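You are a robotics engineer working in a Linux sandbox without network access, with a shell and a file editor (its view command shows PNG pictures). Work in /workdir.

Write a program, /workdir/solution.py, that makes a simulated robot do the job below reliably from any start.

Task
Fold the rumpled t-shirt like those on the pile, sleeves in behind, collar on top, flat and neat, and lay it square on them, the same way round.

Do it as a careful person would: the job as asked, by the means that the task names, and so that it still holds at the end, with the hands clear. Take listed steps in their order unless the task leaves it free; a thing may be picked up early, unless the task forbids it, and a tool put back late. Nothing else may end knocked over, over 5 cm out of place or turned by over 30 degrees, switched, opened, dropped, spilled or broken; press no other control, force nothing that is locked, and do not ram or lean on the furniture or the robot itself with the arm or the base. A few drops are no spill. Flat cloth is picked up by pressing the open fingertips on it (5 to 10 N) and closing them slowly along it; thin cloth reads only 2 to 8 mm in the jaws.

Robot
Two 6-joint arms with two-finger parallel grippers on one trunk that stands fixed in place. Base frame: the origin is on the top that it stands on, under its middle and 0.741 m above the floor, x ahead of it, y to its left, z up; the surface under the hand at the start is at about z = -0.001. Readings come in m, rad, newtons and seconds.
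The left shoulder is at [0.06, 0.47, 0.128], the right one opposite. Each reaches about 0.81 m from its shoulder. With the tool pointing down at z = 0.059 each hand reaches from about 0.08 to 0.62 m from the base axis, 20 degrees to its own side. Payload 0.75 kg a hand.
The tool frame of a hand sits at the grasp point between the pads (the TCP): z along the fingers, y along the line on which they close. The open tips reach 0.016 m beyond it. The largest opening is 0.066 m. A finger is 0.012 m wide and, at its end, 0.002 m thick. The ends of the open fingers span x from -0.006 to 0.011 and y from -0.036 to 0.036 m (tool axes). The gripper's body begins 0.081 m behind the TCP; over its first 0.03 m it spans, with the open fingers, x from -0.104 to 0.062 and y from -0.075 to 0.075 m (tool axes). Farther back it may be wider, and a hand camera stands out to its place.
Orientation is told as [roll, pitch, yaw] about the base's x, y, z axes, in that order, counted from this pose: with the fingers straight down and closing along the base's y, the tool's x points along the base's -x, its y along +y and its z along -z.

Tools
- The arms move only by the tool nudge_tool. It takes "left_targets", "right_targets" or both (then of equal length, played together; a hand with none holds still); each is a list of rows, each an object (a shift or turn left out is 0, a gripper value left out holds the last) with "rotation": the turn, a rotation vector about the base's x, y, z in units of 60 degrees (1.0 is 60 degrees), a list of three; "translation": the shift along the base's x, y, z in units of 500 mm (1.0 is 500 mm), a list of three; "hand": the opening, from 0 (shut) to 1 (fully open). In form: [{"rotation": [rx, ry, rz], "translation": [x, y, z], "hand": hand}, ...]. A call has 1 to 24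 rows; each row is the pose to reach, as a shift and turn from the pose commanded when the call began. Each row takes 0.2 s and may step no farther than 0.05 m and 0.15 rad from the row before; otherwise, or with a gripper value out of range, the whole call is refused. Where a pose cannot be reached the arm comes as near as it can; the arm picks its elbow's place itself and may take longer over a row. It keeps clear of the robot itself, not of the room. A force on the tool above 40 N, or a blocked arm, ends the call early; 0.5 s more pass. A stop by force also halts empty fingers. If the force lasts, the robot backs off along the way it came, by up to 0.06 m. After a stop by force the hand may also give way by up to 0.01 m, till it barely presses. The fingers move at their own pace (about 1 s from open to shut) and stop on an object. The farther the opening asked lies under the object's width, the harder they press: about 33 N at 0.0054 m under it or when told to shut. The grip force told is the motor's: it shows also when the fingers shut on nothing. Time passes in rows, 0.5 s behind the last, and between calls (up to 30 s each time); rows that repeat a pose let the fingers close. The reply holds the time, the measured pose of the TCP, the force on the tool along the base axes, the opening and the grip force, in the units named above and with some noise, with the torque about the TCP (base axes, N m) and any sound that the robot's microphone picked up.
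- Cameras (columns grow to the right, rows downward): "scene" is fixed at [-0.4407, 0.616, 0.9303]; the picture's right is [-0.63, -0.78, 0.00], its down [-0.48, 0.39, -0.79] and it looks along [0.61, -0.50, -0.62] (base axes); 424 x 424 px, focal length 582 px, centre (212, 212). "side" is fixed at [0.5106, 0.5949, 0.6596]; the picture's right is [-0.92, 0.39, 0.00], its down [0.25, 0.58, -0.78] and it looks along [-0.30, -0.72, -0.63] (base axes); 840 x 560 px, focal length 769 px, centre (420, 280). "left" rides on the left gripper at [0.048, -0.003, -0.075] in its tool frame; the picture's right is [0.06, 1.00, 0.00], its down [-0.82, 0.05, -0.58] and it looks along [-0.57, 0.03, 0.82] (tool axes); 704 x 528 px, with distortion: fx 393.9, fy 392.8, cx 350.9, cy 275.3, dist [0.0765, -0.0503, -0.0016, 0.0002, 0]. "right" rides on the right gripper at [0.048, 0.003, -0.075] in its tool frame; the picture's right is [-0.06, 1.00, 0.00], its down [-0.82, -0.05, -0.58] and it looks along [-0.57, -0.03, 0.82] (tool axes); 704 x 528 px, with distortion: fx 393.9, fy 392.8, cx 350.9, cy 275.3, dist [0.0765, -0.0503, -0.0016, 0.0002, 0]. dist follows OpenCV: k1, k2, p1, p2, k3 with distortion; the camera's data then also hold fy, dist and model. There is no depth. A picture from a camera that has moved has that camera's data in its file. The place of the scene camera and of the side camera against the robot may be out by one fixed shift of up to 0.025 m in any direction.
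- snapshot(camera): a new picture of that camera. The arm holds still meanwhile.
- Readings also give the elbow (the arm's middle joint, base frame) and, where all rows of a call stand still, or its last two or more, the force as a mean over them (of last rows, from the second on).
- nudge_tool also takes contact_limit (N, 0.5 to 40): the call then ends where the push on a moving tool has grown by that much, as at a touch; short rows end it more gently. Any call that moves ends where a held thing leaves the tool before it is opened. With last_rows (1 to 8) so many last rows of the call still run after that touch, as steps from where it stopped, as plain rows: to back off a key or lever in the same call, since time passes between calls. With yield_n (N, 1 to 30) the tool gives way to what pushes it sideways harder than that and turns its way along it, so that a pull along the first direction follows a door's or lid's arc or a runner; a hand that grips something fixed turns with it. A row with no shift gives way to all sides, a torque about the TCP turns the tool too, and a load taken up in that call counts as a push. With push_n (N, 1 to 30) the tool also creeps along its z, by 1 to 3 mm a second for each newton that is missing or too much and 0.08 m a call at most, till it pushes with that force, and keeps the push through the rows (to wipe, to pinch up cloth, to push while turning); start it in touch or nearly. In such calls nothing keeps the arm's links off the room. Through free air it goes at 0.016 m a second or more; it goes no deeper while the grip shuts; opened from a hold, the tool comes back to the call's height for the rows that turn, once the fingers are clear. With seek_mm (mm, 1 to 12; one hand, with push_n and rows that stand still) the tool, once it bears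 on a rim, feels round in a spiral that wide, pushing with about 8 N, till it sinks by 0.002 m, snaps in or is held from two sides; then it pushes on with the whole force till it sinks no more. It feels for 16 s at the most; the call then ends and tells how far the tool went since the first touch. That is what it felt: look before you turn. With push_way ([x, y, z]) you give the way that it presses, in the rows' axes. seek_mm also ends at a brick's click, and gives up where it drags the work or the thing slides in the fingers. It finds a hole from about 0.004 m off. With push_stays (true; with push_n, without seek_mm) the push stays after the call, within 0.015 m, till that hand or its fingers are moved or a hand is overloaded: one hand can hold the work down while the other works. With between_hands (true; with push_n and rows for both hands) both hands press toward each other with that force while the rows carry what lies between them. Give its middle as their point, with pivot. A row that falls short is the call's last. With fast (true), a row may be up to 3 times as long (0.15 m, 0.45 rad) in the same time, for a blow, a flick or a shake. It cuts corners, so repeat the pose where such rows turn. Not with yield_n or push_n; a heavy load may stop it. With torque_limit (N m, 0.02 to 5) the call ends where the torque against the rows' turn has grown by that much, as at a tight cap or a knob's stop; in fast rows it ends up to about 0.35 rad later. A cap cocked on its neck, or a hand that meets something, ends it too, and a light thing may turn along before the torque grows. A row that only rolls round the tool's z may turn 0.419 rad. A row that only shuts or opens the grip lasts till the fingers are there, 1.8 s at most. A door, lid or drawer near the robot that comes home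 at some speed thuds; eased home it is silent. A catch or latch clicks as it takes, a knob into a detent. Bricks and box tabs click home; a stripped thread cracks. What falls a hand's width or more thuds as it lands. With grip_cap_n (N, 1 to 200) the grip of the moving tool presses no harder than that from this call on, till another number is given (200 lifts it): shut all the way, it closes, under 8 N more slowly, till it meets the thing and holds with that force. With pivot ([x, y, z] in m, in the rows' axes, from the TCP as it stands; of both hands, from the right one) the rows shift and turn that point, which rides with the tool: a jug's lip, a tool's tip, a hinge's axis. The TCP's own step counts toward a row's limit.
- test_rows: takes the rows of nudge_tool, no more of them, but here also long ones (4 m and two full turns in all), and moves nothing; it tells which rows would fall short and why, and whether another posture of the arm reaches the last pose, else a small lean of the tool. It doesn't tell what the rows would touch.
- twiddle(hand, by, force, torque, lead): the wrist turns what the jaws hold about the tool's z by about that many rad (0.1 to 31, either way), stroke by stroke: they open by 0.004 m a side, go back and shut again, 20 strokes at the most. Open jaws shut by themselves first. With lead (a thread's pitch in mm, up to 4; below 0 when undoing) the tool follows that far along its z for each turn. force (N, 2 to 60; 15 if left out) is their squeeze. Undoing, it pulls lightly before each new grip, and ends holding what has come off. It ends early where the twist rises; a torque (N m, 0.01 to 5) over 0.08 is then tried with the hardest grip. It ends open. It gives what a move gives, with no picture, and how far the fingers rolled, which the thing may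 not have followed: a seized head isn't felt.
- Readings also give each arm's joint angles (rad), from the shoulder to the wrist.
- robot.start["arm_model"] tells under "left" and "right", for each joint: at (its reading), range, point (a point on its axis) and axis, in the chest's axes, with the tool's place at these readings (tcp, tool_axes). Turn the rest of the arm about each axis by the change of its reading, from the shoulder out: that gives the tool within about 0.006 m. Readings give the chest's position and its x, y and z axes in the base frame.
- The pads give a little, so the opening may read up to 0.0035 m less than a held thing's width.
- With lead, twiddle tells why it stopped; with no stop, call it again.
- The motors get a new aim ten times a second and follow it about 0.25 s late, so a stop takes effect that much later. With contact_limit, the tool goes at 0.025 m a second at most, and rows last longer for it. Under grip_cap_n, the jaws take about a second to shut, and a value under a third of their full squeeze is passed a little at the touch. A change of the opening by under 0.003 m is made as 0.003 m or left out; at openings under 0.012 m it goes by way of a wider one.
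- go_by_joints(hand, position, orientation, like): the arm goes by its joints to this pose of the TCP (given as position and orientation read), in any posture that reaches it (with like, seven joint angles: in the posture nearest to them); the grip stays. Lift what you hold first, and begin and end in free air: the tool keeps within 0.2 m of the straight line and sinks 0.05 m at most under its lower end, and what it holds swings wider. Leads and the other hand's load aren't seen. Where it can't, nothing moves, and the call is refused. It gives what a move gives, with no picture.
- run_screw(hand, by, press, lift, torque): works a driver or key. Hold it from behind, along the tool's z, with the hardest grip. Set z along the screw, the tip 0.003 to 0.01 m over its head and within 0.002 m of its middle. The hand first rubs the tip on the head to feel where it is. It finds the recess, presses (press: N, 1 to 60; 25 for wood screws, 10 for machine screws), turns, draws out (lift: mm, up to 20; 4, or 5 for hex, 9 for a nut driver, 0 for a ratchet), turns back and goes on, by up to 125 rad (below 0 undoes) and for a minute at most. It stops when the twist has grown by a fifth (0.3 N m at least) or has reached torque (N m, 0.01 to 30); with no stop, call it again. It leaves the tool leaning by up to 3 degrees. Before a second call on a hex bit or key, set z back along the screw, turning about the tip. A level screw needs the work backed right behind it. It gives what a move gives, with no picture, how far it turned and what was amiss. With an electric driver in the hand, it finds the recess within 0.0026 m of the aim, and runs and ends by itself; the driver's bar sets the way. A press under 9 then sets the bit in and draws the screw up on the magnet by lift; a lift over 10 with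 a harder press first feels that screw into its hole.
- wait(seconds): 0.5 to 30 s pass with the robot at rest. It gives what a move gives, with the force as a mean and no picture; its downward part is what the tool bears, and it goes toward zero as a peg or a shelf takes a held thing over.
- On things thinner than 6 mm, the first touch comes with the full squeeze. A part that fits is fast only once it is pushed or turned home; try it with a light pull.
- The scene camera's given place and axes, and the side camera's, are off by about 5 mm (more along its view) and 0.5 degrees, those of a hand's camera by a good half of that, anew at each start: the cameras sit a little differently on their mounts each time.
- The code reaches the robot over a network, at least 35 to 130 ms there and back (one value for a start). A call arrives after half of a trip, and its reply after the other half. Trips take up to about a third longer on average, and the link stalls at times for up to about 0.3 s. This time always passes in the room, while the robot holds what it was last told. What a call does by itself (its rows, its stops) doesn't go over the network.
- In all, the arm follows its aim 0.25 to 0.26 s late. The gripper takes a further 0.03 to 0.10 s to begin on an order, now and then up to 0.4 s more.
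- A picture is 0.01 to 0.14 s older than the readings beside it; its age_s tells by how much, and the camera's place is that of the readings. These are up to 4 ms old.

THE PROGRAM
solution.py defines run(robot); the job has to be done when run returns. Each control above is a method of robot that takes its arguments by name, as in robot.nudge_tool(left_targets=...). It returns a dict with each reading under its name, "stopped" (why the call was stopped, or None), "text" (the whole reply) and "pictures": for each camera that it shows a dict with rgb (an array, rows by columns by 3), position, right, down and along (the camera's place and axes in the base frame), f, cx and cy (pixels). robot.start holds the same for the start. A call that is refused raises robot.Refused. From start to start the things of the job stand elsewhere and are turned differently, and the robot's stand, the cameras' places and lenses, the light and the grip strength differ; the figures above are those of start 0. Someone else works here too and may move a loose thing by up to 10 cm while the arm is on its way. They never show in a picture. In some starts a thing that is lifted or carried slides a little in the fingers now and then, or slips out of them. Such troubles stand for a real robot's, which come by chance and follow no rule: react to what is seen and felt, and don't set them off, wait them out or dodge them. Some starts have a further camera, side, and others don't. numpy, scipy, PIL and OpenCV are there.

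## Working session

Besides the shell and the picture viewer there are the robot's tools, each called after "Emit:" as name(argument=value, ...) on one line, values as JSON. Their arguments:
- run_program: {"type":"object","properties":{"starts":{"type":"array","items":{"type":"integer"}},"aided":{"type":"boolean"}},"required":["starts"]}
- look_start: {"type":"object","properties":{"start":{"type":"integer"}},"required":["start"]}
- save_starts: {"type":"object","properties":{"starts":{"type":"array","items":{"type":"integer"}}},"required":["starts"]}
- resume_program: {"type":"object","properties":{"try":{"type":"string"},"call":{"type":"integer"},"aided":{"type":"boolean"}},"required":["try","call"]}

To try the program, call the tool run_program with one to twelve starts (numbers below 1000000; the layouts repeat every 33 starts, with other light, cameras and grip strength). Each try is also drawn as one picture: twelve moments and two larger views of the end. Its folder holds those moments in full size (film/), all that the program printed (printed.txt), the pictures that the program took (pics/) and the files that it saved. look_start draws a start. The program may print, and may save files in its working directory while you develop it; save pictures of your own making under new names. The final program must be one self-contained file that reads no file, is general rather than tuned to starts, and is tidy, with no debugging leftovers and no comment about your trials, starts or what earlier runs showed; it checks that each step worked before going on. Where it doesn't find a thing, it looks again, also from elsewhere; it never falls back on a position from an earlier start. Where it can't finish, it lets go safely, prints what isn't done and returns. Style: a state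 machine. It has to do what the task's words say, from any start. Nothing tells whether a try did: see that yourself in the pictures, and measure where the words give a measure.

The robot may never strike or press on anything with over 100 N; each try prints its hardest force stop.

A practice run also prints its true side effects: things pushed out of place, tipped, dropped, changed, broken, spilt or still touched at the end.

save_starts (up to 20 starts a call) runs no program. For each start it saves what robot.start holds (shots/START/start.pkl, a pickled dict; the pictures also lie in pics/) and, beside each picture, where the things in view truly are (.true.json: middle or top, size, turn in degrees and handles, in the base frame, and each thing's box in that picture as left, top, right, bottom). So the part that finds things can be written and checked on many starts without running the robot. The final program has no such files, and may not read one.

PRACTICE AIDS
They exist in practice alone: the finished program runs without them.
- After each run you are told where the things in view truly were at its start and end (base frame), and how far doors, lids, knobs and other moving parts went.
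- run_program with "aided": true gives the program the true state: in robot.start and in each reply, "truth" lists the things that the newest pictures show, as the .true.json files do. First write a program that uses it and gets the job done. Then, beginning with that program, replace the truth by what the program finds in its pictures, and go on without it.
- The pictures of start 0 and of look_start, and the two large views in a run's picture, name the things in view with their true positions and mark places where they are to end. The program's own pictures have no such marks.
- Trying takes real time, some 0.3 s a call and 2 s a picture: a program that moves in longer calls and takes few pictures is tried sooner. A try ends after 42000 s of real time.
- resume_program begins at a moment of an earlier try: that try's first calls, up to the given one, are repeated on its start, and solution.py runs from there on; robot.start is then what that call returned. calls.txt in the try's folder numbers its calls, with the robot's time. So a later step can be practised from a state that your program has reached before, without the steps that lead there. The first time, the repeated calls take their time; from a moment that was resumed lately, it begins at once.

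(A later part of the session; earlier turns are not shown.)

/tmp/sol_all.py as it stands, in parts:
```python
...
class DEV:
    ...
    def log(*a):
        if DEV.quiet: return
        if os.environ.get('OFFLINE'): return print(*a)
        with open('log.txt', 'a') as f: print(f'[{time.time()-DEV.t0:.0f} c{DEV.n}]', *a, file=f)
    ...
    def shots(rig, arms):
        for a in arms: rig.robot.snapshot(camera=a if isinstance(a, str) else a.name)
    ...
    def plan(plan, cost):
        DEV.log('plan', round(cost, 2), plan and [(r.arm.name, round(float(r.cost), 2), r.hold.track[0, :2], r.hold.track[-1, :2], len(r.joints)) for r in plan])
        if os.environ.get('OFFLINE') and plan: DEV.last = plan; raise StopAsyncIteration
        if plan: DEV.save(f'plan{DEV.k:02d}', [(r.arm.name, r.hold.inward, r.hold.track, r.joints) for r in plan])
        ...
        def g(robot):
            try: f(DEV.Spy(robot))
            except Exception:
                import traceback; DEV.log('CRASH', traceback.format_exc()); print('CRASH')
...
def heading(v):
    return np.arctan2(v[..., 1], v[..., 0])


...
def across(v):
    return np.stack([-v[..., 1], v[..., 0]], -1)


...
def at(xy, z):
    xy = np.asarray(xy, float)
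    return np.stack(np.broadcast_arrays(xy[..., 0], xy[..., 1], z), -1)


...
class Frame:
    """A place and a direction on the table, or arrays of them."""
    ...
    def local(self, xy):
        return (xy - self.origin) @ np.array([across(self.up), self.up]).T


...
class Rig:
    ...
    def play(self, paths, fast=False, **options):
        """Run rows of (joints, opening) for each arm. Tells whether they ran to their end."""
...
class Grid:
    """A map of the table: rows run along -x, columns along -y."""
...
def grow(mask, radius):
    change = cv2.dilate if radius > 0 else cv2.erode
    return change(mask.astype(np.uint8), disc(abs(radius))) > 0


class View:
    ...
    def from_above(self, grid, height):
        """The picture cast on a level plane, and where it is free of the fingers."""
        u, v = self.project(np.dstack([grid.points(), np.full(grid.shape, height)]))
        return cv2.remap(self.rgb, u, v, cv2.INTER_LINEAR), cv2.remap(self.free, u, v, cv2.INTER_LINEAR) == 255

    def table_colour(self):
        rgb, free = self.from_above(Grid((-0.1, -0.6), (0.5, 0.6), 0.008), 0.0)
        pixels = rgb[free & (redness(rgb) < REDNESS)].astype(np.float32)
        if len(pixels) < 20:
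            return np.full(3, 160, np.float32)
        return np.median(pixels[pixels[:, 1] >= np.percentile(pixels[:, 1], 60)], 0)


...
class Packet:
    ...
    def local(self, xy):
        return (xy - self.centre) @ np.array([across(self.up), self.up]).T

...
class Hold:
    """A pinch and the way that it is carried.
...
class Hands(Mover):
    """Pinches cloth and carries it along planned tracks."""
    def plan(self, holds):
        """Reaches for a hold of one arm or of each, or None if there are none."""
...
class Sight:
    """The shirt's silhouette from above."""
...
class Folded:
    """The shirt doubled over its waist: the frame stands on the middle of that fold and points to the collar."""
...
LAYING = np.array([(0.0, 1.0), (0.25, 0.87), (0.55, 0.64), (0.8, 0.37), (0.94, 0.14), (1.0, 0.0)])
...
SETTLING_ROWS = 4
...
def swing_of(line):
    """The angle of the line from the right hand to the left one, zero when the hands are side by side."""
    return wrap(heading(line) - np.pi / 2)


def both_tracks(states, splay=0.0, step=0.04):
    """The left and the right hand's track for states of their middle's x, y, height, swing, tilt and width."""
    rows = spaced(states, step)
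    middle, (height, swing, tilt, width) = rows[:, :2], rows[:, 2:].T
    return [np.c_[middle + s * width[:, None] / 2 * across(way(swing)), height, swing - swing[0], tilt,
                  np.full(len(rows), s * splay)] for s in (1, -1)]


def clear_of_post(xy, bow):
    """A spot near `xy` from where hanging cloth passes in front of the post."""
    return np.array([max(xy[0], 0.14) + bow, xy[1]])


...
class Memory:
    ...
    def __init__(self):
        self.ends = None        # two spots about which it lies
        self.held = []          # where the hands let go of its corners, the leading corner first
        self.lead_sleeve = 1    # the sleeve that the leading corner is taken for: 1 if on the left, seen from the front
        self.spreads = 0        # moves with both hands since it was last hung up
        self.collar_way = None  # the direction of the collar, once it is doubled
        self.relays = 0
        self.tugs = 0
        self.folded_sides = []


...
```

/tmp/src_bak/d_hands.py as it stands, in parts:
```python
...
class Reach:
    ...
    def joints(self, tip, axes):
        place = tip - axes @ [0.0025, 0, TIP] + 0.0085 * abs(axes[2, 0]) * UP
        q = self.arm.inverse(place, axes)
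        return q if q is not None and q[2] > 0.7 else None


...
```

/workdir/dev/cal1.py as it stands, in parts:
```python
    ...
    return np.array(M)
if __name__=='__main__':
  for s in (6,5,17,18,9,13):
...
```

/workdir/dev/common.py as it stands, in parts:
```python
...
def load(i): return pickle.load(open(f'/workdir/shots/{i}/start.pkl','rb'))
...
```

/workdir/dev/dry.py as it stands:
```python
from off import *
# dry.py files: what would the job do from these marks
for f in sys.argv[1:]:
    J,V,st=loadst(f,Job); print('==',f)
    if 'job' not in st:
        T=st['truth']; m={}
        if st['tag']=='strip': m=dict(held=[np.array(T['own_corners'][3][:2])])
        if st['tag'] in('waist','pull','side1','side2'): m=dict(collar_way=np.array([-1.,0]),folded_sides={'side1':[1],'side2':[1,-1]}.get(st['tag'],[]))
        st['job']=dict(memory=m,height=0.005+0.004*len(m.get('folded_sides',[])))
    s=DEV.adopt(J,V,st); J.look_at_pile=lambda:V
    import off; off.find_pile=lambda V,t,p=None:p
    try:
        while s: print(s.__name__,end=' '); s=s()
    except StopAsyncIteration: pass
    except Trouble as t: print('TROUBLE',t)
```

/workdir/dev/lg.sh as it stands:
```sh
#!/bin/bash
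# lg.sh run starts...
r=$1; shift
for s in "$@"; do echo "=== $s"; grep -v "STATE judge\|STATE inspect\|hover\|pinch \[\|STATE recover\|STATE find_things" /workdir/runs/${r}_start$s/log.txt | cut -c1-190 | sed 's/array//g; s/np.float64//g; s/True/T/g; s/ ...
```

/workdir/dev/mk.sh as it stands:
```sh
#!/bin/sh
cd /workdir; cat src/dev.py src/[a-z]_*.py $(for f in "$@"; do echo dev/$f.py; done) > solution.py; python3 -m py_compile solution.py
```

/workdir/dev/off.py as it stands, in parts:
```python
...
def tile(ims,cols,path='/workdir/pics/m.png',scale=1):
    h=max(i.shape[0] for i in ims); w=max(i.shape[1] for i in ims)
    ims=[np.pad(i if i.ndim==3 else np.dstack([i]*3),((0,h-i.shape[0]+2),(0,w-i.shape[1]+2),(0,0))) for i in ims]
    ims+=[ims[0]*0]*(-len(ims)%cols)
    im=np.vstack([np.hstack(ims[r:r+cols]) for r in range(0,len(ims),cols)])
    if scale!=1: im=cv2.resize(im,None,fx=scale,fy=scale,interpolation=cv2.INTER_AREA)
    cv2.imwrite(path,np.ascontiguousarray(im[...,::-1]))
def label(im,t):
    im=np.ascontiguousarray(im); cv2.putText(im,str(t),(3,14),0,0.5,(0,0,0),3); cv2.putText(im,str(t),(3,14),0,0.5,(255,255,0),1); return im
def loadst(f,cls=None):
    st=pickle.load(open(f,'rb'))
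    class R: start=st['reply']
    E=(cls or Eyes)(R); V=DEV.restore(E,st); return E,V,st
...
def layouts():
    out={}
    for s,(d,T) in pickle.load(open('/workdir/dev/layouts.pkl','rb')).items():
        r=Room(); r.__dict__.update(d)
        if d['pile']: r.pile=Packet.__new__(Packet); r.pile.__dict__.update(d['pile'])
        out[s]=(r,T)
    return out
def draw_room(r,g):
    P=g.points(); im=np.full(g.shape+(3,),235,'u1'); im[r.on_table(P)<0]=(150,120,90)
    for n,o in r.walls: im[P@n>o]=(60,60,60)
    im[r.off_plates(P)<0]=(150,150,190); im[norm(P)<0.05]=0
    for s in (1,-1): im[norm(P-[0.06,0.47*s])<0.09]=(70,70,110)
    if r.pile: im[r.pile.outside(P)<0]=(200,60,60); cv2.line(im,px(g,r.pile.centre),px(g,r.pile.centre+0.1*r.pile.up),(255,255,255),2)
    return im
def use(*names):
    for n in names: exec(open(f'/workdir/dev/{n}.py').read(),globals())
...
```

View /workdir/pics/m.png

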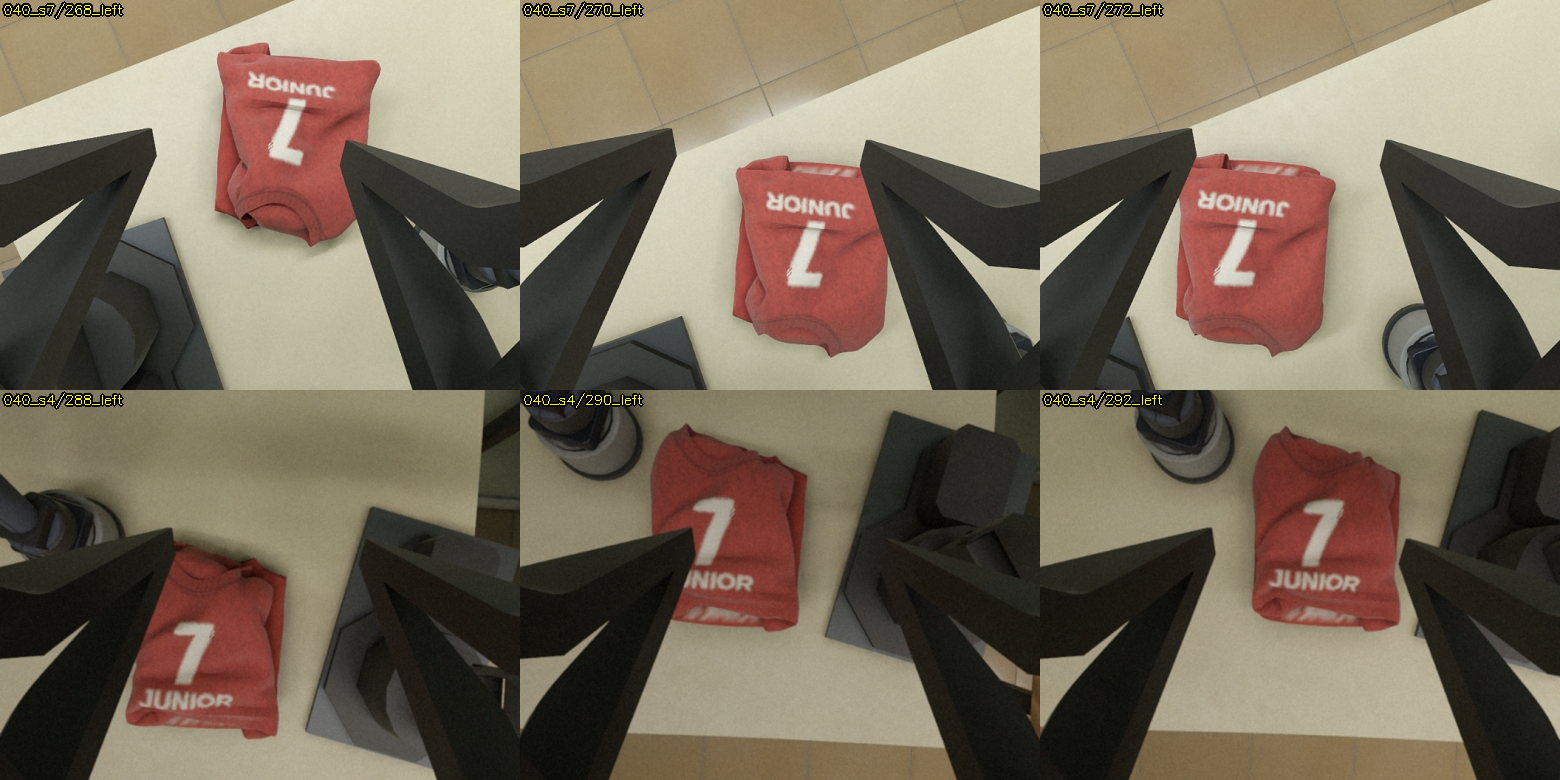

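```bash
cd /workdir/dev && cat > hm.py <<'EOF'
from off import *
# hm.py cols files : height maps by plane sweep, in the pile's frame (or packet's)
def sweep(V,g,zs,win=5):
    best=[];cols=[]
    for z in zs:
        ims=[];ws=[];cs=[]
        for v in V:
            rgb,free=v.from_above(g,z); a=np.log(rgb.astype('f4').sum(2)+20); a=cv2.GaussianBlur(a,(0,0),0.8)-cv2.GaussianBlur(a,(0,0),4)
            a/=np.sqrt(cv2.GaussianBlur(a*a,(0,0),4))+0.004; ims.append(a); ws.append(grow(free,-6).astype('f4')); cs.append(rgb/v.table_colour())
        ims=np.array(ims);ws=np.array(ws);n=ws.sum(0);s=(ims*ws).sum(0);q=(ims*ims*ws).sum(0)
        best.append(cv2.GaussianBlur(s*s-q,(0,0),win)/(cv2.GaussianBlur(n*(n-1),(0,0),win)+0.5)); cols.append((np.array(cs)*ws[...,None]).sum(0)/(n[...,None]+1e-6))
    B=ndimage.gaussian_filter1d(np.array(best),1,axis=0); B=B+np.array([cv2.GaussianBlur(b,(0,0),12) for b in B])
    k=cv2.medianBlur(B.argmax(0).astype('u1'),9); return zs[k],np.take_along_axis(np.array(cols),k[None,...,None].astype(int),0)[0]
class RG(Grid):
    def __init__(s,c,up,half,step): Grid.__init__(s,(-half,-half*0.85),(half,half*0.85),step); s.f=Frame(c,up)
    def points(s): p=Grid.points(s); return s.f(p[...,1],p[...,0])
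    def px(s,p): u,v=s.f.local(np.array(p[:2])); return px(s,(v,u))
if __name__=='__main__':
  A=[];B=[]
  for f in sys.argv[2:]:
    E,V,st=loadst(f); P=E.room.pile; g=RG(P.centre,P.up,0.15,0.001); z0=0.03
    if st['tag']!='end':
        F=Folded(Sight(V,E.room,0.012),st['job']['memory']['collar_way']); g=RG(F.frame(0,0.11),F.frame.up,0.15,0.001); z0=0
    H,C=sweep(V,g,E.room.table+np.arange(0,z0+0.07,0.002))
    im=np.clip(C*220,0,255).astype('u1').copy(); h=cv2.applyColorMap(np.clip((H-E.room.table-z0)/0.07*255,0,255).astype('u1'),cv2.COLORMAP_TURBO)[...,::-1].copy()
    for i in (im,h):
        cv2.rectangle(i,px(g,(0.1145,0.0945)),px(g,(-0.1145,-0.0945)),(0,0,0))
    if st['truth']: cv2.polylines(im,[np.array([g.px(p) for p in st['truth']['corners']])],True,(0,0,255))
    A.append(label(im,f.split('runs/')[-1].replace('_start',' s')[:-4]+' %d'%(st['truth']['top_z']*1e3-E.room.table*1e3 if st['truth'] else 0)));B.append(h)
  tile(A+B,int(sys.argv[1]))
EOF
time python3 hm.py 6 ../runs/040_start1/st08.pkl ../runs/040_start3/st08.pkl ../runs/040_start4/st09.pkl ../runs/040_start7/st09.pkl ../runs/040_start24/st08.pkl  ../runs/040_start7/st08.pkl; for s in $(seq 0 32); do [ -f ../shots/$s/pics/000_side.png ] && echo -n "$s "; done; grep MARK ../runs/040_start1/log.txt
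```

```text
0 1 2 3 4 5 6 7 8 9 10 11 12 13 14 15 16 17 18 19 20 21 22 23 24 25 26 27 28 29 30 31 32 [91 c63] MARK 1 inspect t 116.1
[285 c84] MARK 2 inspect t 153.8
[452 c108] MARK 3 inspect t 199.3
[674 c131] MARK 4 inspect t 242.0
[804 c153] MARK 5 inspect t 271.1
[916 c172] MARK 6 inspect t 297.9
[1028 c191] MARK 7 inspect t 327.3
[1426 c226] MARK 8 end t 397.4
real	0m11.905s
user	0m11.490s
sys	0m0.353s
```

View /workdir/pics/m.png

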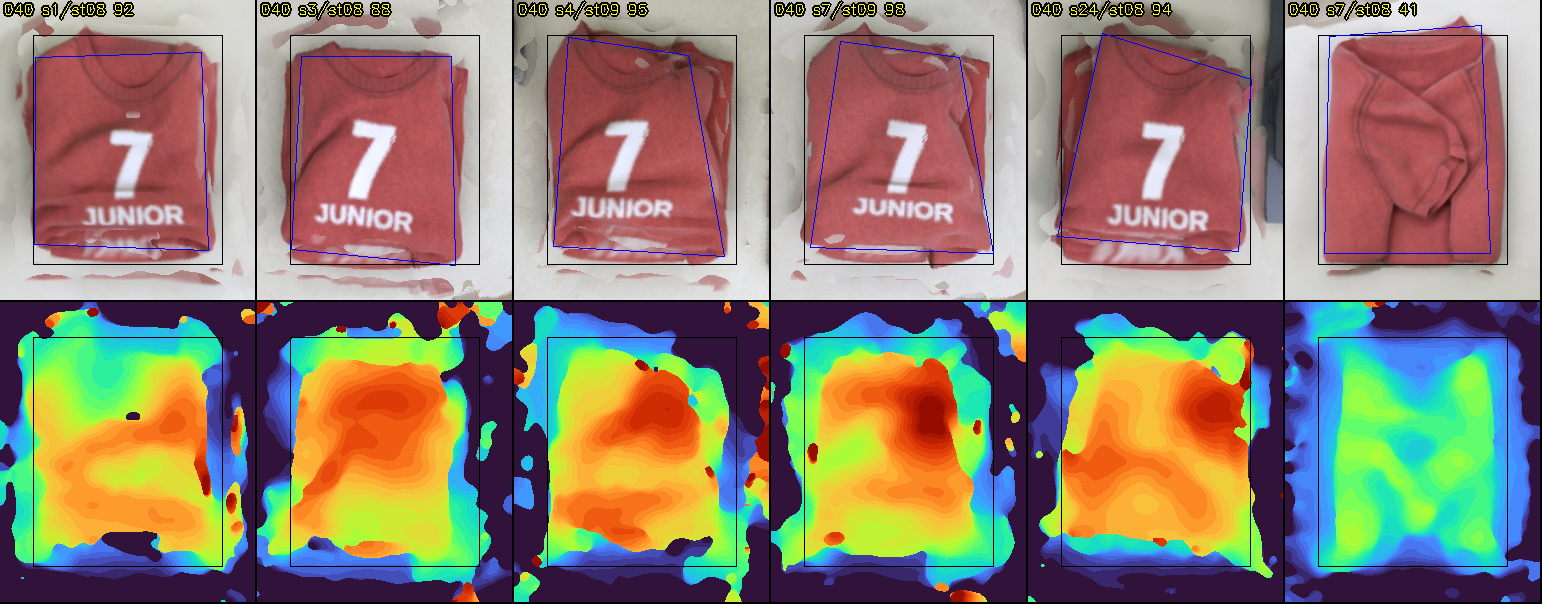

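```bash
cd /workdir/dev && ls ../runs/025_start28/*.pkl ../runs/031_start28/*.pkl ../runs/024_start28/*.pkl; python3 - <<'EOF'
from hm import *
A=[];B=[]
for f,z0 in ((sorted(glob.glob('../runs/025_start28/st*.pkl'))[-1],0.03),(sorted(glob.glob('../runs/031_start28/st*.pkl'))[-1],0.03),('../runs/040_start1/st01.pkl',0.01)):
    try:
        E,V,st=loadst(f)
    except Exception as e: print(f,e); continue
    if z0==0.01:
        import json
        V=[]
    if not V: continue
    P=E.room.pile; g=RG(P.centre,P.up,0.15,0.001)
    H,C=sweep(V,g,E.room.table+np.arange(0,z0+0.07,0.002))
    im=np.clip(C*220,0,255).astype('u1').copy(); h=cv2.applyColorMap(np.clip((H-E.room.table-z0)/0.07*255,0,255).astype('u1'),cv2.COLORMAP_TURBO)[...,::-1].copy()
    A.append(im);B.append(h); print(st['truth'],E.room.table)
p=sorted(glob.glob('../runs/040_start7/pics/*.png'))
print(p[-14:])
A.append(cv2.resize(cv2.imread(p[-10])[...,::-1],(400,300)));B.append(cv2.resize(cv2.imread(p[-5])[...,::-1],(400,300)))
tile(A+B,3)
EOF
```

```text
../runs/024_start28/st07.pkl
../runs/025_start28/st08.pkl
../runs/031_start28/st08.pkl
{'name': 'red t-shirt', 'centre': [0.231, -0.245, 0.051], 'corners': [[0.113, -0.309, 0.057], [0.31, -0.377, 0.037], [0.379, -0.182, 0.043], [0.173, -0.12, 0.053]], 'top_z': 0.08, 'own_corners': [[0.362, -0.221, 0.055], [0.324, -0.331, 0.053], [0.239, -0.271, 0.044], [0.246, -0.204, 0.056]], 'lies_open': 0.33, 'neck': [0.327, -0.282, 0.047]} -0.0030097618921685132
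{'name': 'red t-shirt', 'centre': [0.238, -0.246, 0.056], 'corners': [[0.128, -0.295, 0.068], [0.314, -0.354, 0.035], [0.356, -0.219, 0.058], [0.177, -0.133, 0.061]], 'top_z': 0.082, 'own_corners': [[0.317, -0.266, 0.05], [0.288, -0.321, 0.043], [0.272, -0.238, 0.061], [0.26, -0.2, 0.047]], 'lies_open': 0.25, 'neck': [0.334, -0.287, 0.053]} -0.0030097618921685132
['../runs/040_start7/pics/234_right.png', '../runs/040_start7/pics/238_right.png', '../runs/040_start7/pics/241_left.png', '../runs/040_start7/pics/243_left.png', '../runs/040_start7/pics/245_left.png', '../runs/040_start7/pics/247_left.png', '../runs/040_start7/pics/251_right.png', '../runs/040_start7/pics/252_left.png', '../runs/040_start7/pics/255_right.png', '../runs/040_start7/pics/256_left.png', '../runs/040_start7/pics/266_left.png', '../runs/040_start7/pics/268_left.png', '../runs/040_start7/pics/270_left.png', '../runs/040_start7/pics/272_left.png']
```

View /workdir/pics/m.png

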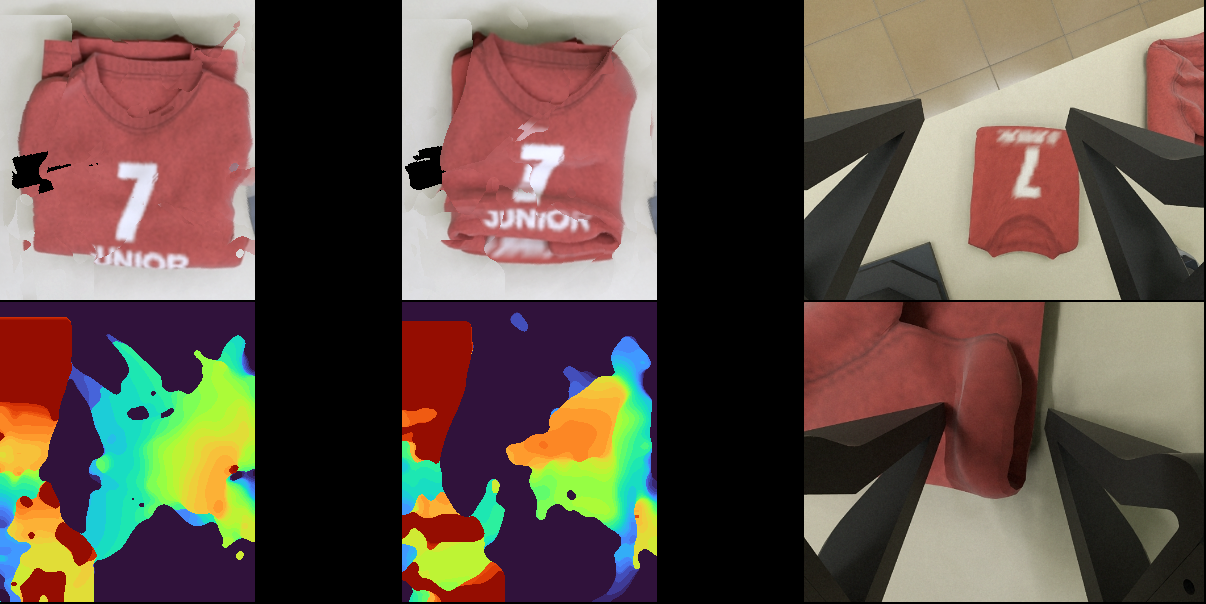

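```bash
cd /workdir
grep MARK runs/040_start7/log.txt | tail -3; cat > dev/x.py <<'EOF'

def _pop():
    if os.environ.get('OFFLINE'): return eval(os.environ.get('VAR', '{}'))
    L = open('/workdir/dev/queue.txt').read().strip().split('\n'); open('/workdir/dev/queue.txt', 'w').write('\n'.join(L[1:] or L)); DEV.log('VAR', L[0]); return eval(L[0])
VAR = _pop()
def _carry(self, plan):
    n = len(plan[0].joints); cuts = [2] + [n - k for k in VAR.get('film', [])] + [n]
    for a, b in zip(cuts, cuts[1:]):
        ok = self.play({r.arm: [(q, 0.0) for q in r.joints[a:b]] for r in plan})
        if VAR.get('film'): DEV.shots(self, ['side', 'scene'])
    return ok
Hands.carry = _carry
EOF
echo "dict(film=[12,8,5,2])" > dev/queue.txt; dev/mk.sh x; python3 -c "
import pickle,numpy as np
np.set_printoptions(precision=3,suppress=True)
p=pickle.load(open('runs/040_start7/plan08.pkl','rb')); print(p[0][2][-16:])"; tail -12 runs/040_start7/moves.txt | head -7 | cut -c1-260
```

```text
[967 c183] MARK 7 inspect t 301.8
[1148 c204] MARK 8 inspect t 345.3
[1428 c236] MARK 9 end t 402.2
[[ 0.051  0.172  0.264 -0.163  0.    -0.6  ]
 [ 0.051  0.172  0.264 -0.163  0.    -0.6  ]
 [ 0.051  0.172  0.264 -0.163  0.    -0.6  ]
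 [ 0.051  0.172  0.264 -0.163  0.    -0.6  ]
 [ 0.051  0.172  0.264 -0.163  0.    -0.6  ]
 [ 0.06   0.168  0.234 -0.163 -0.1   -0.6  ]
 [ 0.079  0.161  0.224 -0.163 -0.2   -0.6  ]
 [ 0.097  0.153  0.214 -0.163 -0.3   -0.6  ]
 [ 0.119  0.144  0.195 -0.163 -0.4   -0.6  ]
 [ 0.141  0.135  0.175 -0.163 -0.5   -0.6  ]
 [ 0.162  0.127  0.155 -0.163 -0.6   -0.6  ]
 [ 0.184  0.118  0.137 -0.163 -0.683 -0.6  ]
 [ 0.205  0.109  0.118 -0.163 -0.767 -0.6  ]
 [ 0.226  0.1    0.1   -0.163 -0.85  -0.6  ]
 [ 0.238  0.096  0.083 -0.163 -0.925 -0.6  ]
 [ 0.25   0.091  0.065 -0.163 -1.    -0.6  ]]
[1177 c217] t 367.2 4 {} | r [ 0.125 -0.188  0.024] err [1. 1. 1.] F [1.0, 1.4, 2.4] op 0.70 0.0459 0.0 | l [ 0.166 -0.08   0.023] err [-3.  1. -5.] F [0.4, -0.7, 4.4] op 0.70 0.0459 0.2
[1203 c218] t 369.2 7 {'push_n': 5, 'push_way': [0, 0, -1]} | r [ 0.125 -0.188  0.024] err [ 1.  2. -7.] F [0.0, -0.4, 8.7] op 0.70 0.0456 0.0 | l [ 0.166 -0.08   0.023] err [-2.  0. -9.] F [-0.8, 1.1, 4.2] op 0.70 0.0462 0.3
[1234 c221] t 371.1 1 {} | r [ 0.125 -0.188  0.012] err [1. 1. 2.] F [2.0, 1.1, 6.0] op 0.00 0.0054 14.8 | l [ 0.166 -0.08   0.01 ] err [-1. -0.  3.] F [0.0, -0.8, 5.0] op 0.00 0.0065 12.5
[1294 c222] t 375.3 18 {} | r [ 0.181 -0.028  0.3  ] err [ 0. -2. -9.] F [-1.2, -7.2, -5.3] op 0.00 0.0038 23.1 | l [0.23  0.083 0.284] err [ 3. -3. -5.] F [4.1, -7.1, 3.3] op 0.00 0.0062 12.2
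[1380 c223] t 380.6 24 {} | r [0.276 0.086 0.069] err [ -5.  -2. -10.] F [-5.6, -6.4, 2.4] op 0.00 0.0038 23.0 | l [0.306 0.204 0.056] err [-4.  3.  2.] F [-7.7, 3.7, 0.6] op 0.00 0.0051 22.7
[1410 c224] t 382.5 4 {} | r [0.297 0.047 0.133] err [ -6.   2. -23.] F [2.4, 4.1, -4.9] op 0.45 0.0297 0.1 | l [0.349 0.216 0.119] err [-3. -1. -7.] F [-0.3, 0.4, -4.0] op 0.45 0.0302 0.1
[1415 c225] t 386.5 16 {} | l [0.277 0.386 0.239] err [ 0. -3.  4.] F [4.1, -3.6, 3.5] op 1.00 0.0659 0.1 | r [ 0.28  -0.367  0.241] err [-1.  5. -1.] F [4.6, 0.8, 2.7] op 1.00 0.0659 0.0
```

Emit:
resume_program(try="040_start7", call=204, aided=true)

```text
start 7: the program ran to its end; ended at 416 s after 46 calls; force stops 0; side effects: none; picture: runs/041_start7/film.png
truly, at the start (base frame, m): red t-shirt middle [0.144, -0.255, 0.013], its own corners (two of the hem, then the upper outer ends) [[0.188, -0.221, -0.005], [0.142, -0.262, -0.007], [0.098, -0.202, -0.007], [0.213, -0.357, -0.007]], the middle of its top edge [0.108, -0.3, -0.006], 22% lying open; folded red t-shirt middle [0.202, 0.177, 0.023], turned 69.0 degrees; folded red t-shirt middle [0.193, 0.172, 0.002], turned 66.0 degrees
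truly, at the end (base frame, m): red t-shirt middle [0.206, 0.17, 0.051], its own corners (two of the hem, then the upper outer ends) [[0.125, 0.177, 0.043], [0.148, 0.226, 0.059], [0.234, 0.196, 0.035], [0.174, 0.195, 0.059]], the middle of its top edge [0.106, 0.223, 0.035], 25% lying open; folded red t-shirt middle [0.203, 0.175, 0.023], turned 68.0 degrees; folded red t-shirt middle [0.194, 0.17, 0.002], turned 66.0 degrees
```

```bash
cd /workdir && cat > dev/crop.py <<'EOF'
from off import *
# crop.py run cams : crops round the pile in fixed cameras
ims=[]
for run in sys.argv[1].split(','):
  E,V,st=loadst(sorted(glob.glob(f'/workdir/runs/{run}*/st*.pkl'))[-1]); n=0
  for cam in sys.argv[2:]:
    fs=sorted(glob.glob(f'/workdir/runs/{run}*/pics/*_{cam}.png')); fs=[f for f in fs if '/000_' not in f]; n=len(fs)
    for f in fs:
        c=json.load(open(f[:-3]+'json')); d=at(E.room.pile.centre,0.13)-c['position']; z=d@c['along']; u,v=c['cx']+c['f']*(d@c['right'])/z,c['cy']+c['f']*(d@c['down'])/z; s=300/(0.4*c['f']/z)
        ims.append(cv2.warpAffine(cv2.imread(f)[...,::-1],np.array([[s,0,150-s*u],[0,s,150-s*v]]),(300,300),flags=cv2.INTER_CUBIC))
tile(ims,n)
EOF
cd dev; python3 crop.py 041 side scene
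```

```text
(no output)
```

View /workdir/pics/m.png

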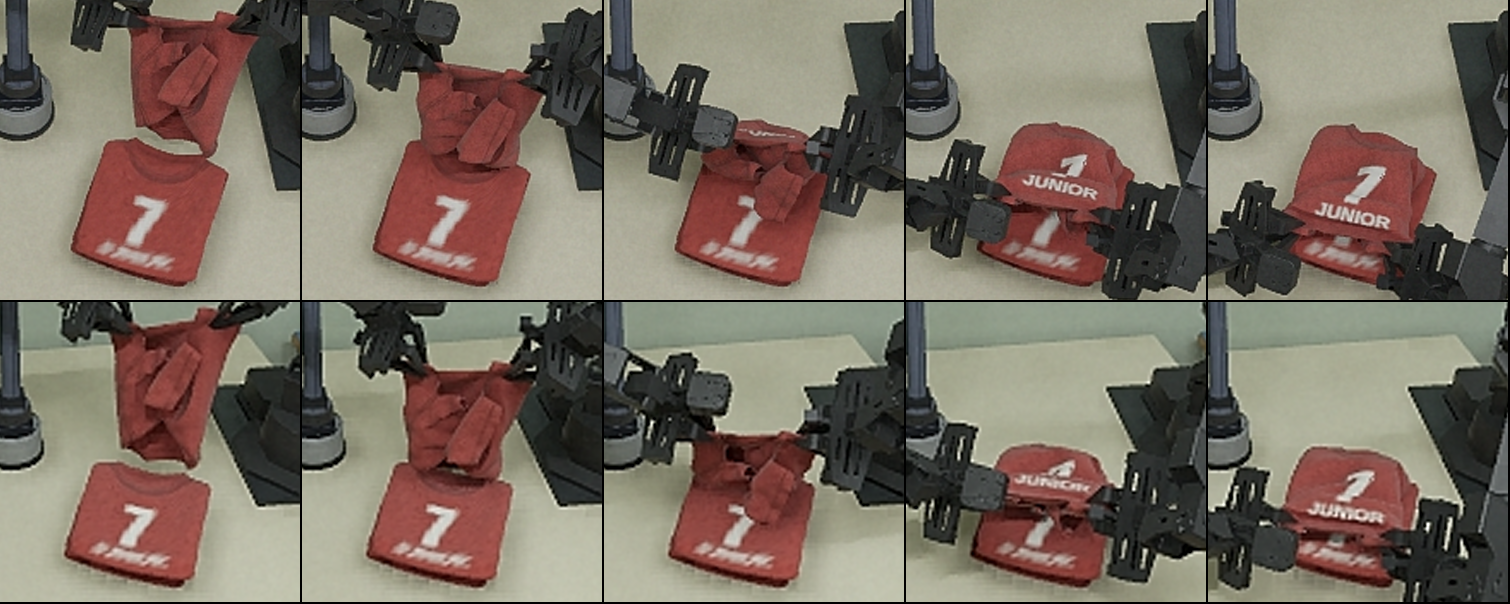

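```bash
cd /workdir/dev && python3 - <<'EOF'
from off import *
L=layouts(); g=Grid((-0.25,-0.55),(0.65,0.55),0.0055); ims=[]
for s,(r,T) in sorted(L.items()):
    im=draw_room(r,g)
    for sd in (1,-1): cv2.circle(im,px(g,(0.06,0.47*sd)),int(0.66/0.0055),(0,160,0))
    ims.append(label(im,s))
tile(ims,7)
EOF
```

```text
(no output)
```

View /workdir/pics/m.png

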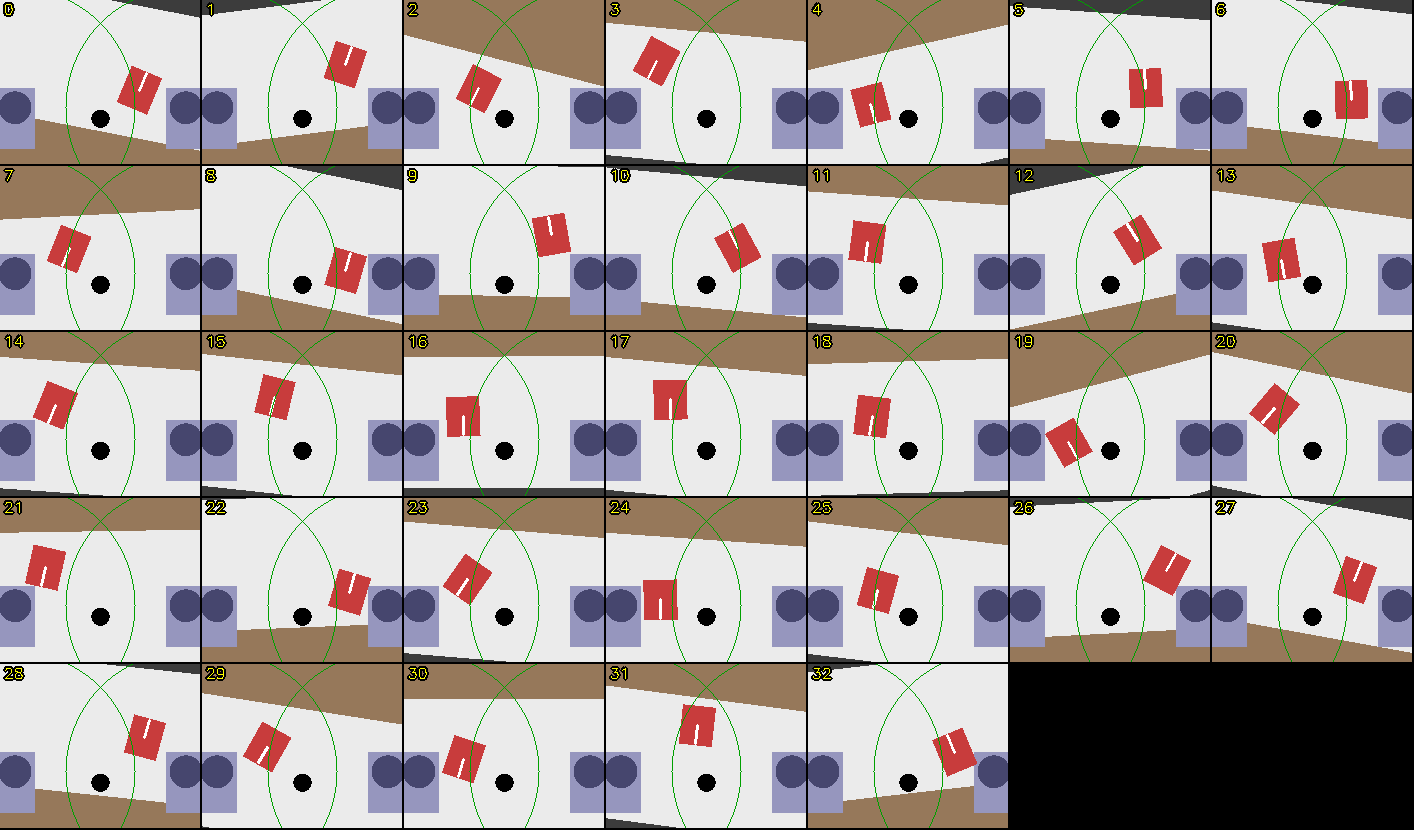

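```bash
cd /workdir && cat >> dev/x.py <<'EOF'

def stacking(start, length, pile, side, tilt, bow):
    G = VAR.get
    half, inset, diag, drag = G('half', 0.055), G('inset', 0.017), G('diag', 0.0), G('drag', 0.01)
    wide = 2 * half + G('stretch', 0.0)
    goal = Frame(pile.centre - length / 2 * pile.up, pile.up)
    if G('collar'):
        start, goal, side = Frame(start(0, length), -start.up), Frame(goal(0, length), -goal.up), -side
    first, last = swing_of(side * across(start.up)), swing_of(-side * across(goal.up))
    lift = G('lift', ((inset, 0, tilt), (0.05, 0.09, tilt), (0.12, 0.16, tilt / 2), (0.18, 0.2, 0), (0.18, 0.26, 0)))
    R = length - inset
    lay = [(length + drag + 0.01, R + 0.055, 0)] * (SETTLING_ROWS + 3) + [
        (G('end', inset) + (length + drag - G('end', inset)) * (1 - s), G('low', 0.065) + (R + 0.03 - G('low', 0.065)) * h, G('slant', -1.0) * s)
        for s, h in G('path', LAYING)]
    states = [(*start(0, v), z, first, slant, 2 * half) for v, z, slant in lift]
    states.append((*clear_of_post((start(0, 0.18) + goal(0, length)) / 2, bow), 0.28, (first + last) / 2, 0, wide))
    states += [(*goal(0, v), z, last, slant, wide) for v, z, slant in lay]
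    tracks = both_tracks(states, side * G('splay', 0.6), 0.035)
    holds = []
    for s, track in zip((1, -1), tracks):
        k = np.minimum(np.maximum.accumulate(track[:, 2]) / 0.2, 1)
        track[:, 3] += s * side * diag * k
        track[:, 5] *= k + (1 - k) * G('splay0', 1.0)
        holds.append(Hold(heading(start.up) - s * side * diag, track, opening=G('opening', 0.046), slack=0.0, stiffness=0.3))
    return holds
EOF
cat > dev/queue.txt <<'EOF'
dict(film=[13,8,5,2],half=0.072,inset=0.015,diag=0.8,opening=0.044,stretch=0.012,splay0=0.3)
dict(film=[13,8,5,2],half=0.055,drag=0.03)
dict(film=[13,8,5,2],half=0.068,inset=0.04,collar=1,diag=0.6,splay0=0.4,slant=-0.5)
EOF
dev/mk.sh x; cd dev; cat > dryx.py <<'EOF'
import os,sys,subprocess
for l in open('/workdir/dev/queue.txt').read().strip().split('\n'):
    print(subprocess.run(['python3','-c',"import off; off.use('x'); exec(open('dry.py').read())"]+sys.argv[1:],env=dict(os.environ,VAR=l),capture_output=True,text=True).stdout.split('\n')[-2][:200])
EOF
python3 dryx.py ../runs/040_start7/st08.pkl
```

```text
stack plan 1.46 [('left', 0.29, array([ 0.167, -0.069]), array([0.319, 0.208]), 45), ('right', 1.17, array([ 0.135, -0.21 ]), array([0.261, 0.063]), 45)]
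stack plan 2.49 [('right', 1.89, array([ 0.141, -0.194]), array([0.267, 0.085]), 46), ('left', 0.6, array([ 0.166, -0.086]), array([0.308, 0.187]), 46)]
stack plan 1.05 [('right', 0.7, array([ 0.306, -0.245]), array([0.103, 0.137]), 39), ('left', 0.35, array([ 0.336, -0.112]), array([0.153, 0.263]), 39)]
```

Emit:
resume_program(try="040_start7", call=204, aided=true)

```text
start 7: the program ran to its end; ended at 411 s after 46 calls; force stops 0; side effects: none; picture: runs/042_start7/film.png
truly, at the start (base frame, m): red t-shirt middle [0.144, -0.255, 0.013], its own corners (two of the hem, then the upper outer ends) [[0.188, -0.221, -0.005], [0.142, -0.262, -0.007], [0.098, -0.202, -0.007], [0.213, -0.357, -0.007]], the middle of its top edge [0.108, -0.3, -0.006], 22% lying open; folded red t-shirt middle [0.202, 0.177, 0.023], turned 69.0 degrees; folded red t-shirt middle [0.193, 0.172, 0.002], turned 66.0 degrees
truly, at the end (base frame, m): red t-shirt middle [0.22, 0.165, 0.045], its own corners (two of the hem, then the upper outer ends) [[0.118, 0.129, 0.042], [0.179, 0.263, 0.05], [0.249, 0.221, 0.041], [0.175, 0.148, 0.034]], the middle of its top edge [0.105, 0.217, 0.035], 33% lying open; folded red t-shirt middle [0.202, 0.177, 0.023], turned 69.0 degrees; folded red t-shirt middle [0.193, 0.172, 0.002], turned 66.0 degrees
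```

Emit:
resume_program(try="040_start7", call=204, aided=true)

```text
start 7: the program ran to its end; ended at 413 s after 46 calls; force stops 0; side effects: none; picture: runs/043_start7/film.png
truly, at the start (base frame, m): red t-shirt middle [0.144, -0.255, 0.013], its own corners (two of the hem, then the upper outer ends) [[0.188, -0.221, -0.005], [0.142, -0.262, -0.007], [0.098, -0.202, -0.007], [0.213, -0.357, -0.007]], the middle of its top edge [0.108, -0.3, -0.006], 22% lying open; folded red t-shirt middle [0.202, 0.177, 0.023], turned 69.0 degrees; folded red t-shirt middle [0.193, 0.172, 0.002], turned 66.0 degrees
truly, at the end (base frame, m): red t-shirt middle [0.219, 0.167, 0.049], its own corners (two of the hem, then the upper outer ends) [[0.124, 0.159, 0.049], [0.168, 0.237, 0.049], [0.258, 0.193, 0.034], [0.197, 0.203, 0.052]], the middle of its top edge [0.106, 0.222, 0.035], 27% lying open; folded red t-shirt middle [0.202, 0.177, 0.023], turned 69.0 degrees; folded red t-shirt middle [0.193, 0.172, 0.002], turned 66.0 degrees
```

Emit:
resume_program(try="040_start7", call=204, aided=true)

```text
start 7: the program ran to its end; ended at 404 s after 45 calls; force stops 0; side effects: none; picture: runs/044_start7/film.png
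truly, at the start (base frame, m): red t-shirt middle [0.144, -0.255, 0.013], its own corners (two of the hem, then the upper outer ends) [[0.188, -0.221, -0.005], [0.142, -0.262, -0.007], [0.098, -0.202, -0.007], [0.213, -0.357, -0.007]], the middle of its top edge [0.108, -0.3, -0.006], 22% lying open; folded red t-shirt middle [0.202, 0.177, 0.023], turned 69.0 degrees; folded red t-shirt middle [0.193, 0.172, 0.002], turned 66.0 degrees
truly, at the end (base frame, m): red t-shirt middle [0.195, 0.179, 0.047], its own corners (two of the hem, then the upper outer ends) [[0.105, 0.14, 0.051], [0.166, 0.269, 0.048], [0.186, 0.193, 0.043], [0.188, 0.188, 0.047]], the middle of its top edge [0.101, 0.199, 0.035], 28% lying open; folded red t-shirt middle [0.202, 0.177, 0.023], turned 69.0 degrees; folded red t-shirt middle [0.193, 0.172, 0.002], turned 66.0 degrees
```

```bash
cd /workdir/dev; python3 crop.py 042,043,044 scene; cp ../pics/m.png ../pics/m2.png; python3 hm.py 3 ../runs/04[234]_start7/st09.pkl; python3 - <<'EOF'
import cv2,numpy as np
a=cv2.imread('../pics/m2.png');b=cv2.imread('../pics/m.png')
w=b.shape[1]//3;h=b.shape[0]//2
c=np.vstack([np.hstack([b[:h,k*w:(k+1)*w],b[h:,k*w:(k+1)*w]]) for k in range(3)])
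cv2.imwrite('../pics/m.png',cv2.resize(np.hstack([a,c]),None,fx=0.78,fy=0.78,interpolation=cv2.INTER_AREA))
EOF
```

```text
(no output)
```

View /workdir/pics/m.png

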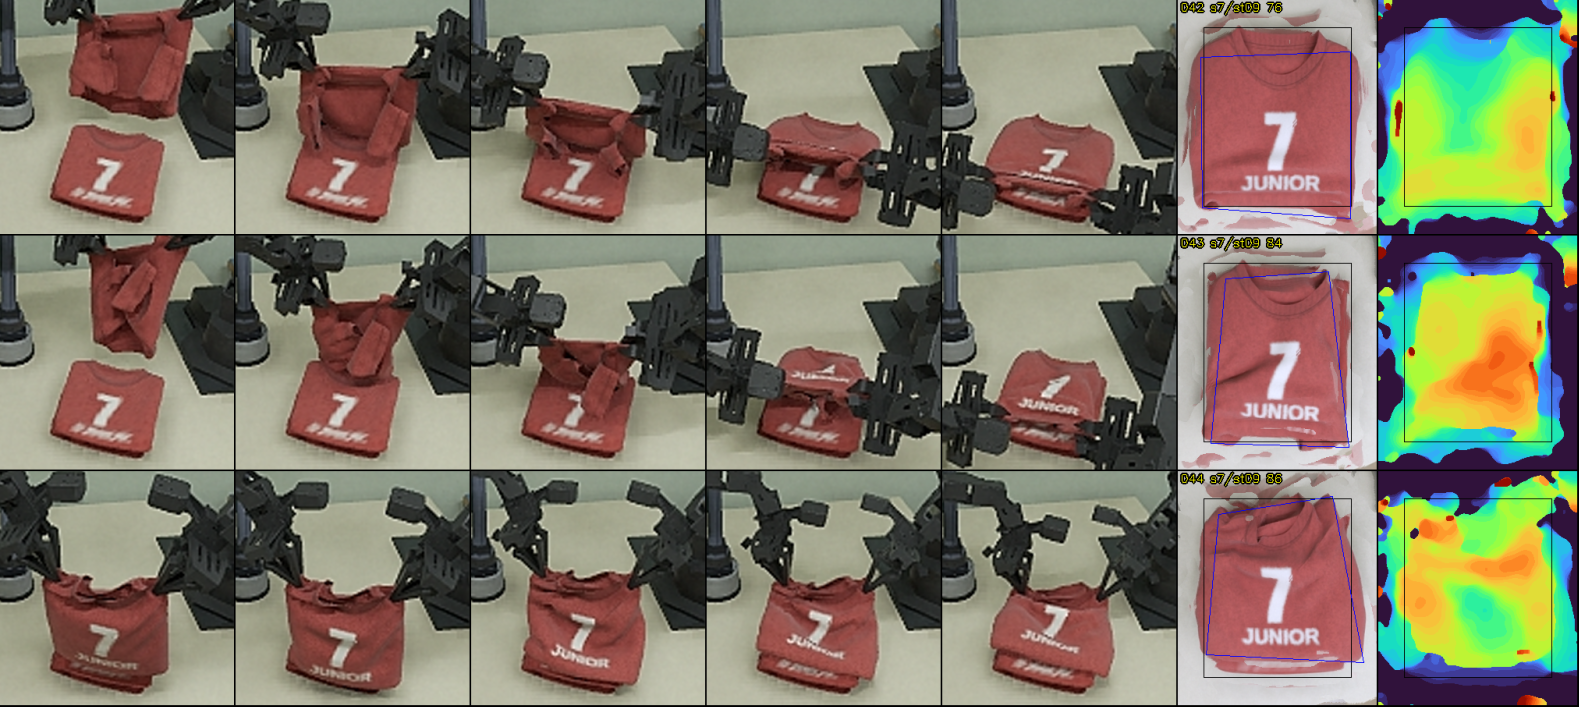

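```bash
cd /workdir && cat > dev/queue.txt <<'EOF'
dict(film=[13,6],half=0.069,inset=0.017,diag=0.8,opening=0.05,stretch=0.002,splay0=0.3,end=0.027,drag=0.018)
dict(film=[13,6],half=0.066,inset=0.017,diag=0.4,opening=0.046,stretch=0.008,splay0=0.7,end=0.027,drag=0.018)
dict(film=[13,6],half=0.066,inset=0.017,diag=0.0,opening=0.046,stretch=0.008,splay0=1.0,end=0.027,drag=0.018)
EOF
cat > dev/var.sh <<'EOF'
#!/bin/bash
# var.sh run,run,.. : film + heightmaps
cd /workdir/dev; python3 crop.py $1 ${2:-scene}; cp ../pics/m.png ../pics/m2.png; fs=""; n=0; for r in ${1//,/ }; do fs="$fs $(ls ../runs/${r}*/st*.pkl | tail -1)"; n=$((n+1)); done; python3 hm.py $n $fs; python3 - <<EOP
import cv2,numpy as np
a=cv2.imread('../pics/m2.png');b=cv2.imread('../pics/m.png')
w=b.shape[1]//$n;h=b.shape[0]//2
c=np.vstack([np.hstack([b[:h,k*w:(k+1)*w],b[h:,k*w:(k+1)*w]]) for k in range($n)])
cv2.imwrite('../pics/m.png',cv2.resize(np.hstack([a,c]),None,fx=0.78,fy=0.78,interpolation=cv2.INTER_AREA))
EOP
EOF
chmod +x dev/var.sh
```

```text
(no output)
```

Emit:
resume_program(try="040_start7", call=204, aided=true)

```text
start 7: the program ran to its end; ended at 409 s after 40 calls; force stops 0; side effects: none; picture: runs/045_start7/film.png
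truly, at the start (base frame, m): red t-shirt middle [0.144, -0.255, 0.013], its own corners (two of the hem, then the upper outer ends) [[0.188, -0.221, -0.005], [0.142, -0.262, -0.007], [0.098, -0.202, -0.007], [0.213, -0.357, -0.007]], the middle of its top edge [0.108, -0.3, -0.006], 22% lying open; folded red t-shirt middle [0.202, 0.177, 0.023], turned 69.0 degrees; folded red t-shirt middle [0.193, 0.172, 0.002], turned 66.0 degrees
truly, at the end (base frame, m): red t-shirt middle [0.212, 0.171, 0.047], its own corners (two of the hem, then the upper outer ends) [[0.109, 0.126, 0.035], [0.173, 0.267, 0.049], [0.239, 0.21, 0.034], [0.169, 0.156, 0.034]], the middle of its top edge [0.099, 0.226, 0.035], 31% lying open; folded red t-shirt middle [0.202, 0.177, 0.023], turned 69.0 degrees; folded red t-shirt middle [0.193, 0.172, 0.002], turned 66.0 degrees
```

Emit:
resume_program(try="040_start7", call=204, aided=true)

```text
start 7: the program ran to its end; ended at 410 s after 40 calls; force stops 0; side effects: none; picture: runs/046_start7/film.png
truly, at the start (base frame, m): red t-shirt middle [0.144, -0.255, 0.013], its own corners (two of the hem, then the upper outer ends) [[0.188, -0.221, -0.005], [0.142, -0.262, -0.007], [0.098, -0.202, -0.007], [0.213, -0.357, -0.007]], the middle of its top edge [0.108, -0.3, -0.006], 22% lying open; folded red t-shirt middle [0.202, 0.177, 0.023], turned 69.0 degrees; folded red t-shirt middle [0.193, 0.172, 0.002], turned 66.0 degrees
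truly, at the end (base frame, m): red t-shirt middle [0.21, 0.172, 0.049], its own corners (two of the hem, then the upper outer ends) [[0.12, 0.164, 0.044], [0.158, 0.235, 0.055], [0.252, 0.215, 0.041], [0.182, 0.19, 0.036]], the middle of its top edge [0.101, 0.225, 0.035], 27% lying open; folded red t-shirt middle [0.202, 0.177, 0.023], turned 69.0 degrees; folded red t-shirt middle [0.193, 0.172, 0.002], turned 66.0 degrees
```

Emit:
resume_program(try="040_start7", call=204, aided=true)

```text
start 7: the program ran to its end; ended at 411 s after 40 calls; force stops 0; side effects: none; picture: runs/047_start7/film.png
truly, at the start (base frame, m): red t-shirt middle [0.144, -0.255, 0.013], its own corners (two of the hem, then the upper outer ends) [[0.188, -0.221, -0.005], [0.142, -0.262, -0.007], [0.098, -0.202, -0.007], [0.213, -0.357, -0.007]], the middle of its top edge [0.108, -0.3, -0.006], 22% lying open; folded red t-shirt middle [0.202, 0.177, 0.023], turned 69.0 degrees; folded red t-shirt middle [0.193, 0.172, 0.002], turned 66.0 degrees
truly, at the end (base frame, m): red t-shirt middle [0.215, 0.167, 0.053], its own corners (two of the hem, then the upper outer ends) [[0.123, 0.167, 0.048], [0.165, 0.214, 0.057], [0.247, 0.205, 0.035], [0.188, 0.194, 0.061]], the middle of its top edge [0.109, 0.221, 0.035], 25% lying open; folded red t-shirt middle [0.202, 0.177, 0.023], turned 69.0 degrees; folded red t-shirt middle [0.193, 0.172, 0.002], turned 66.0 degrees
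```

```bash
cd /workdir; dev/var.sh 045,046,047
```

```text
(no output)
```

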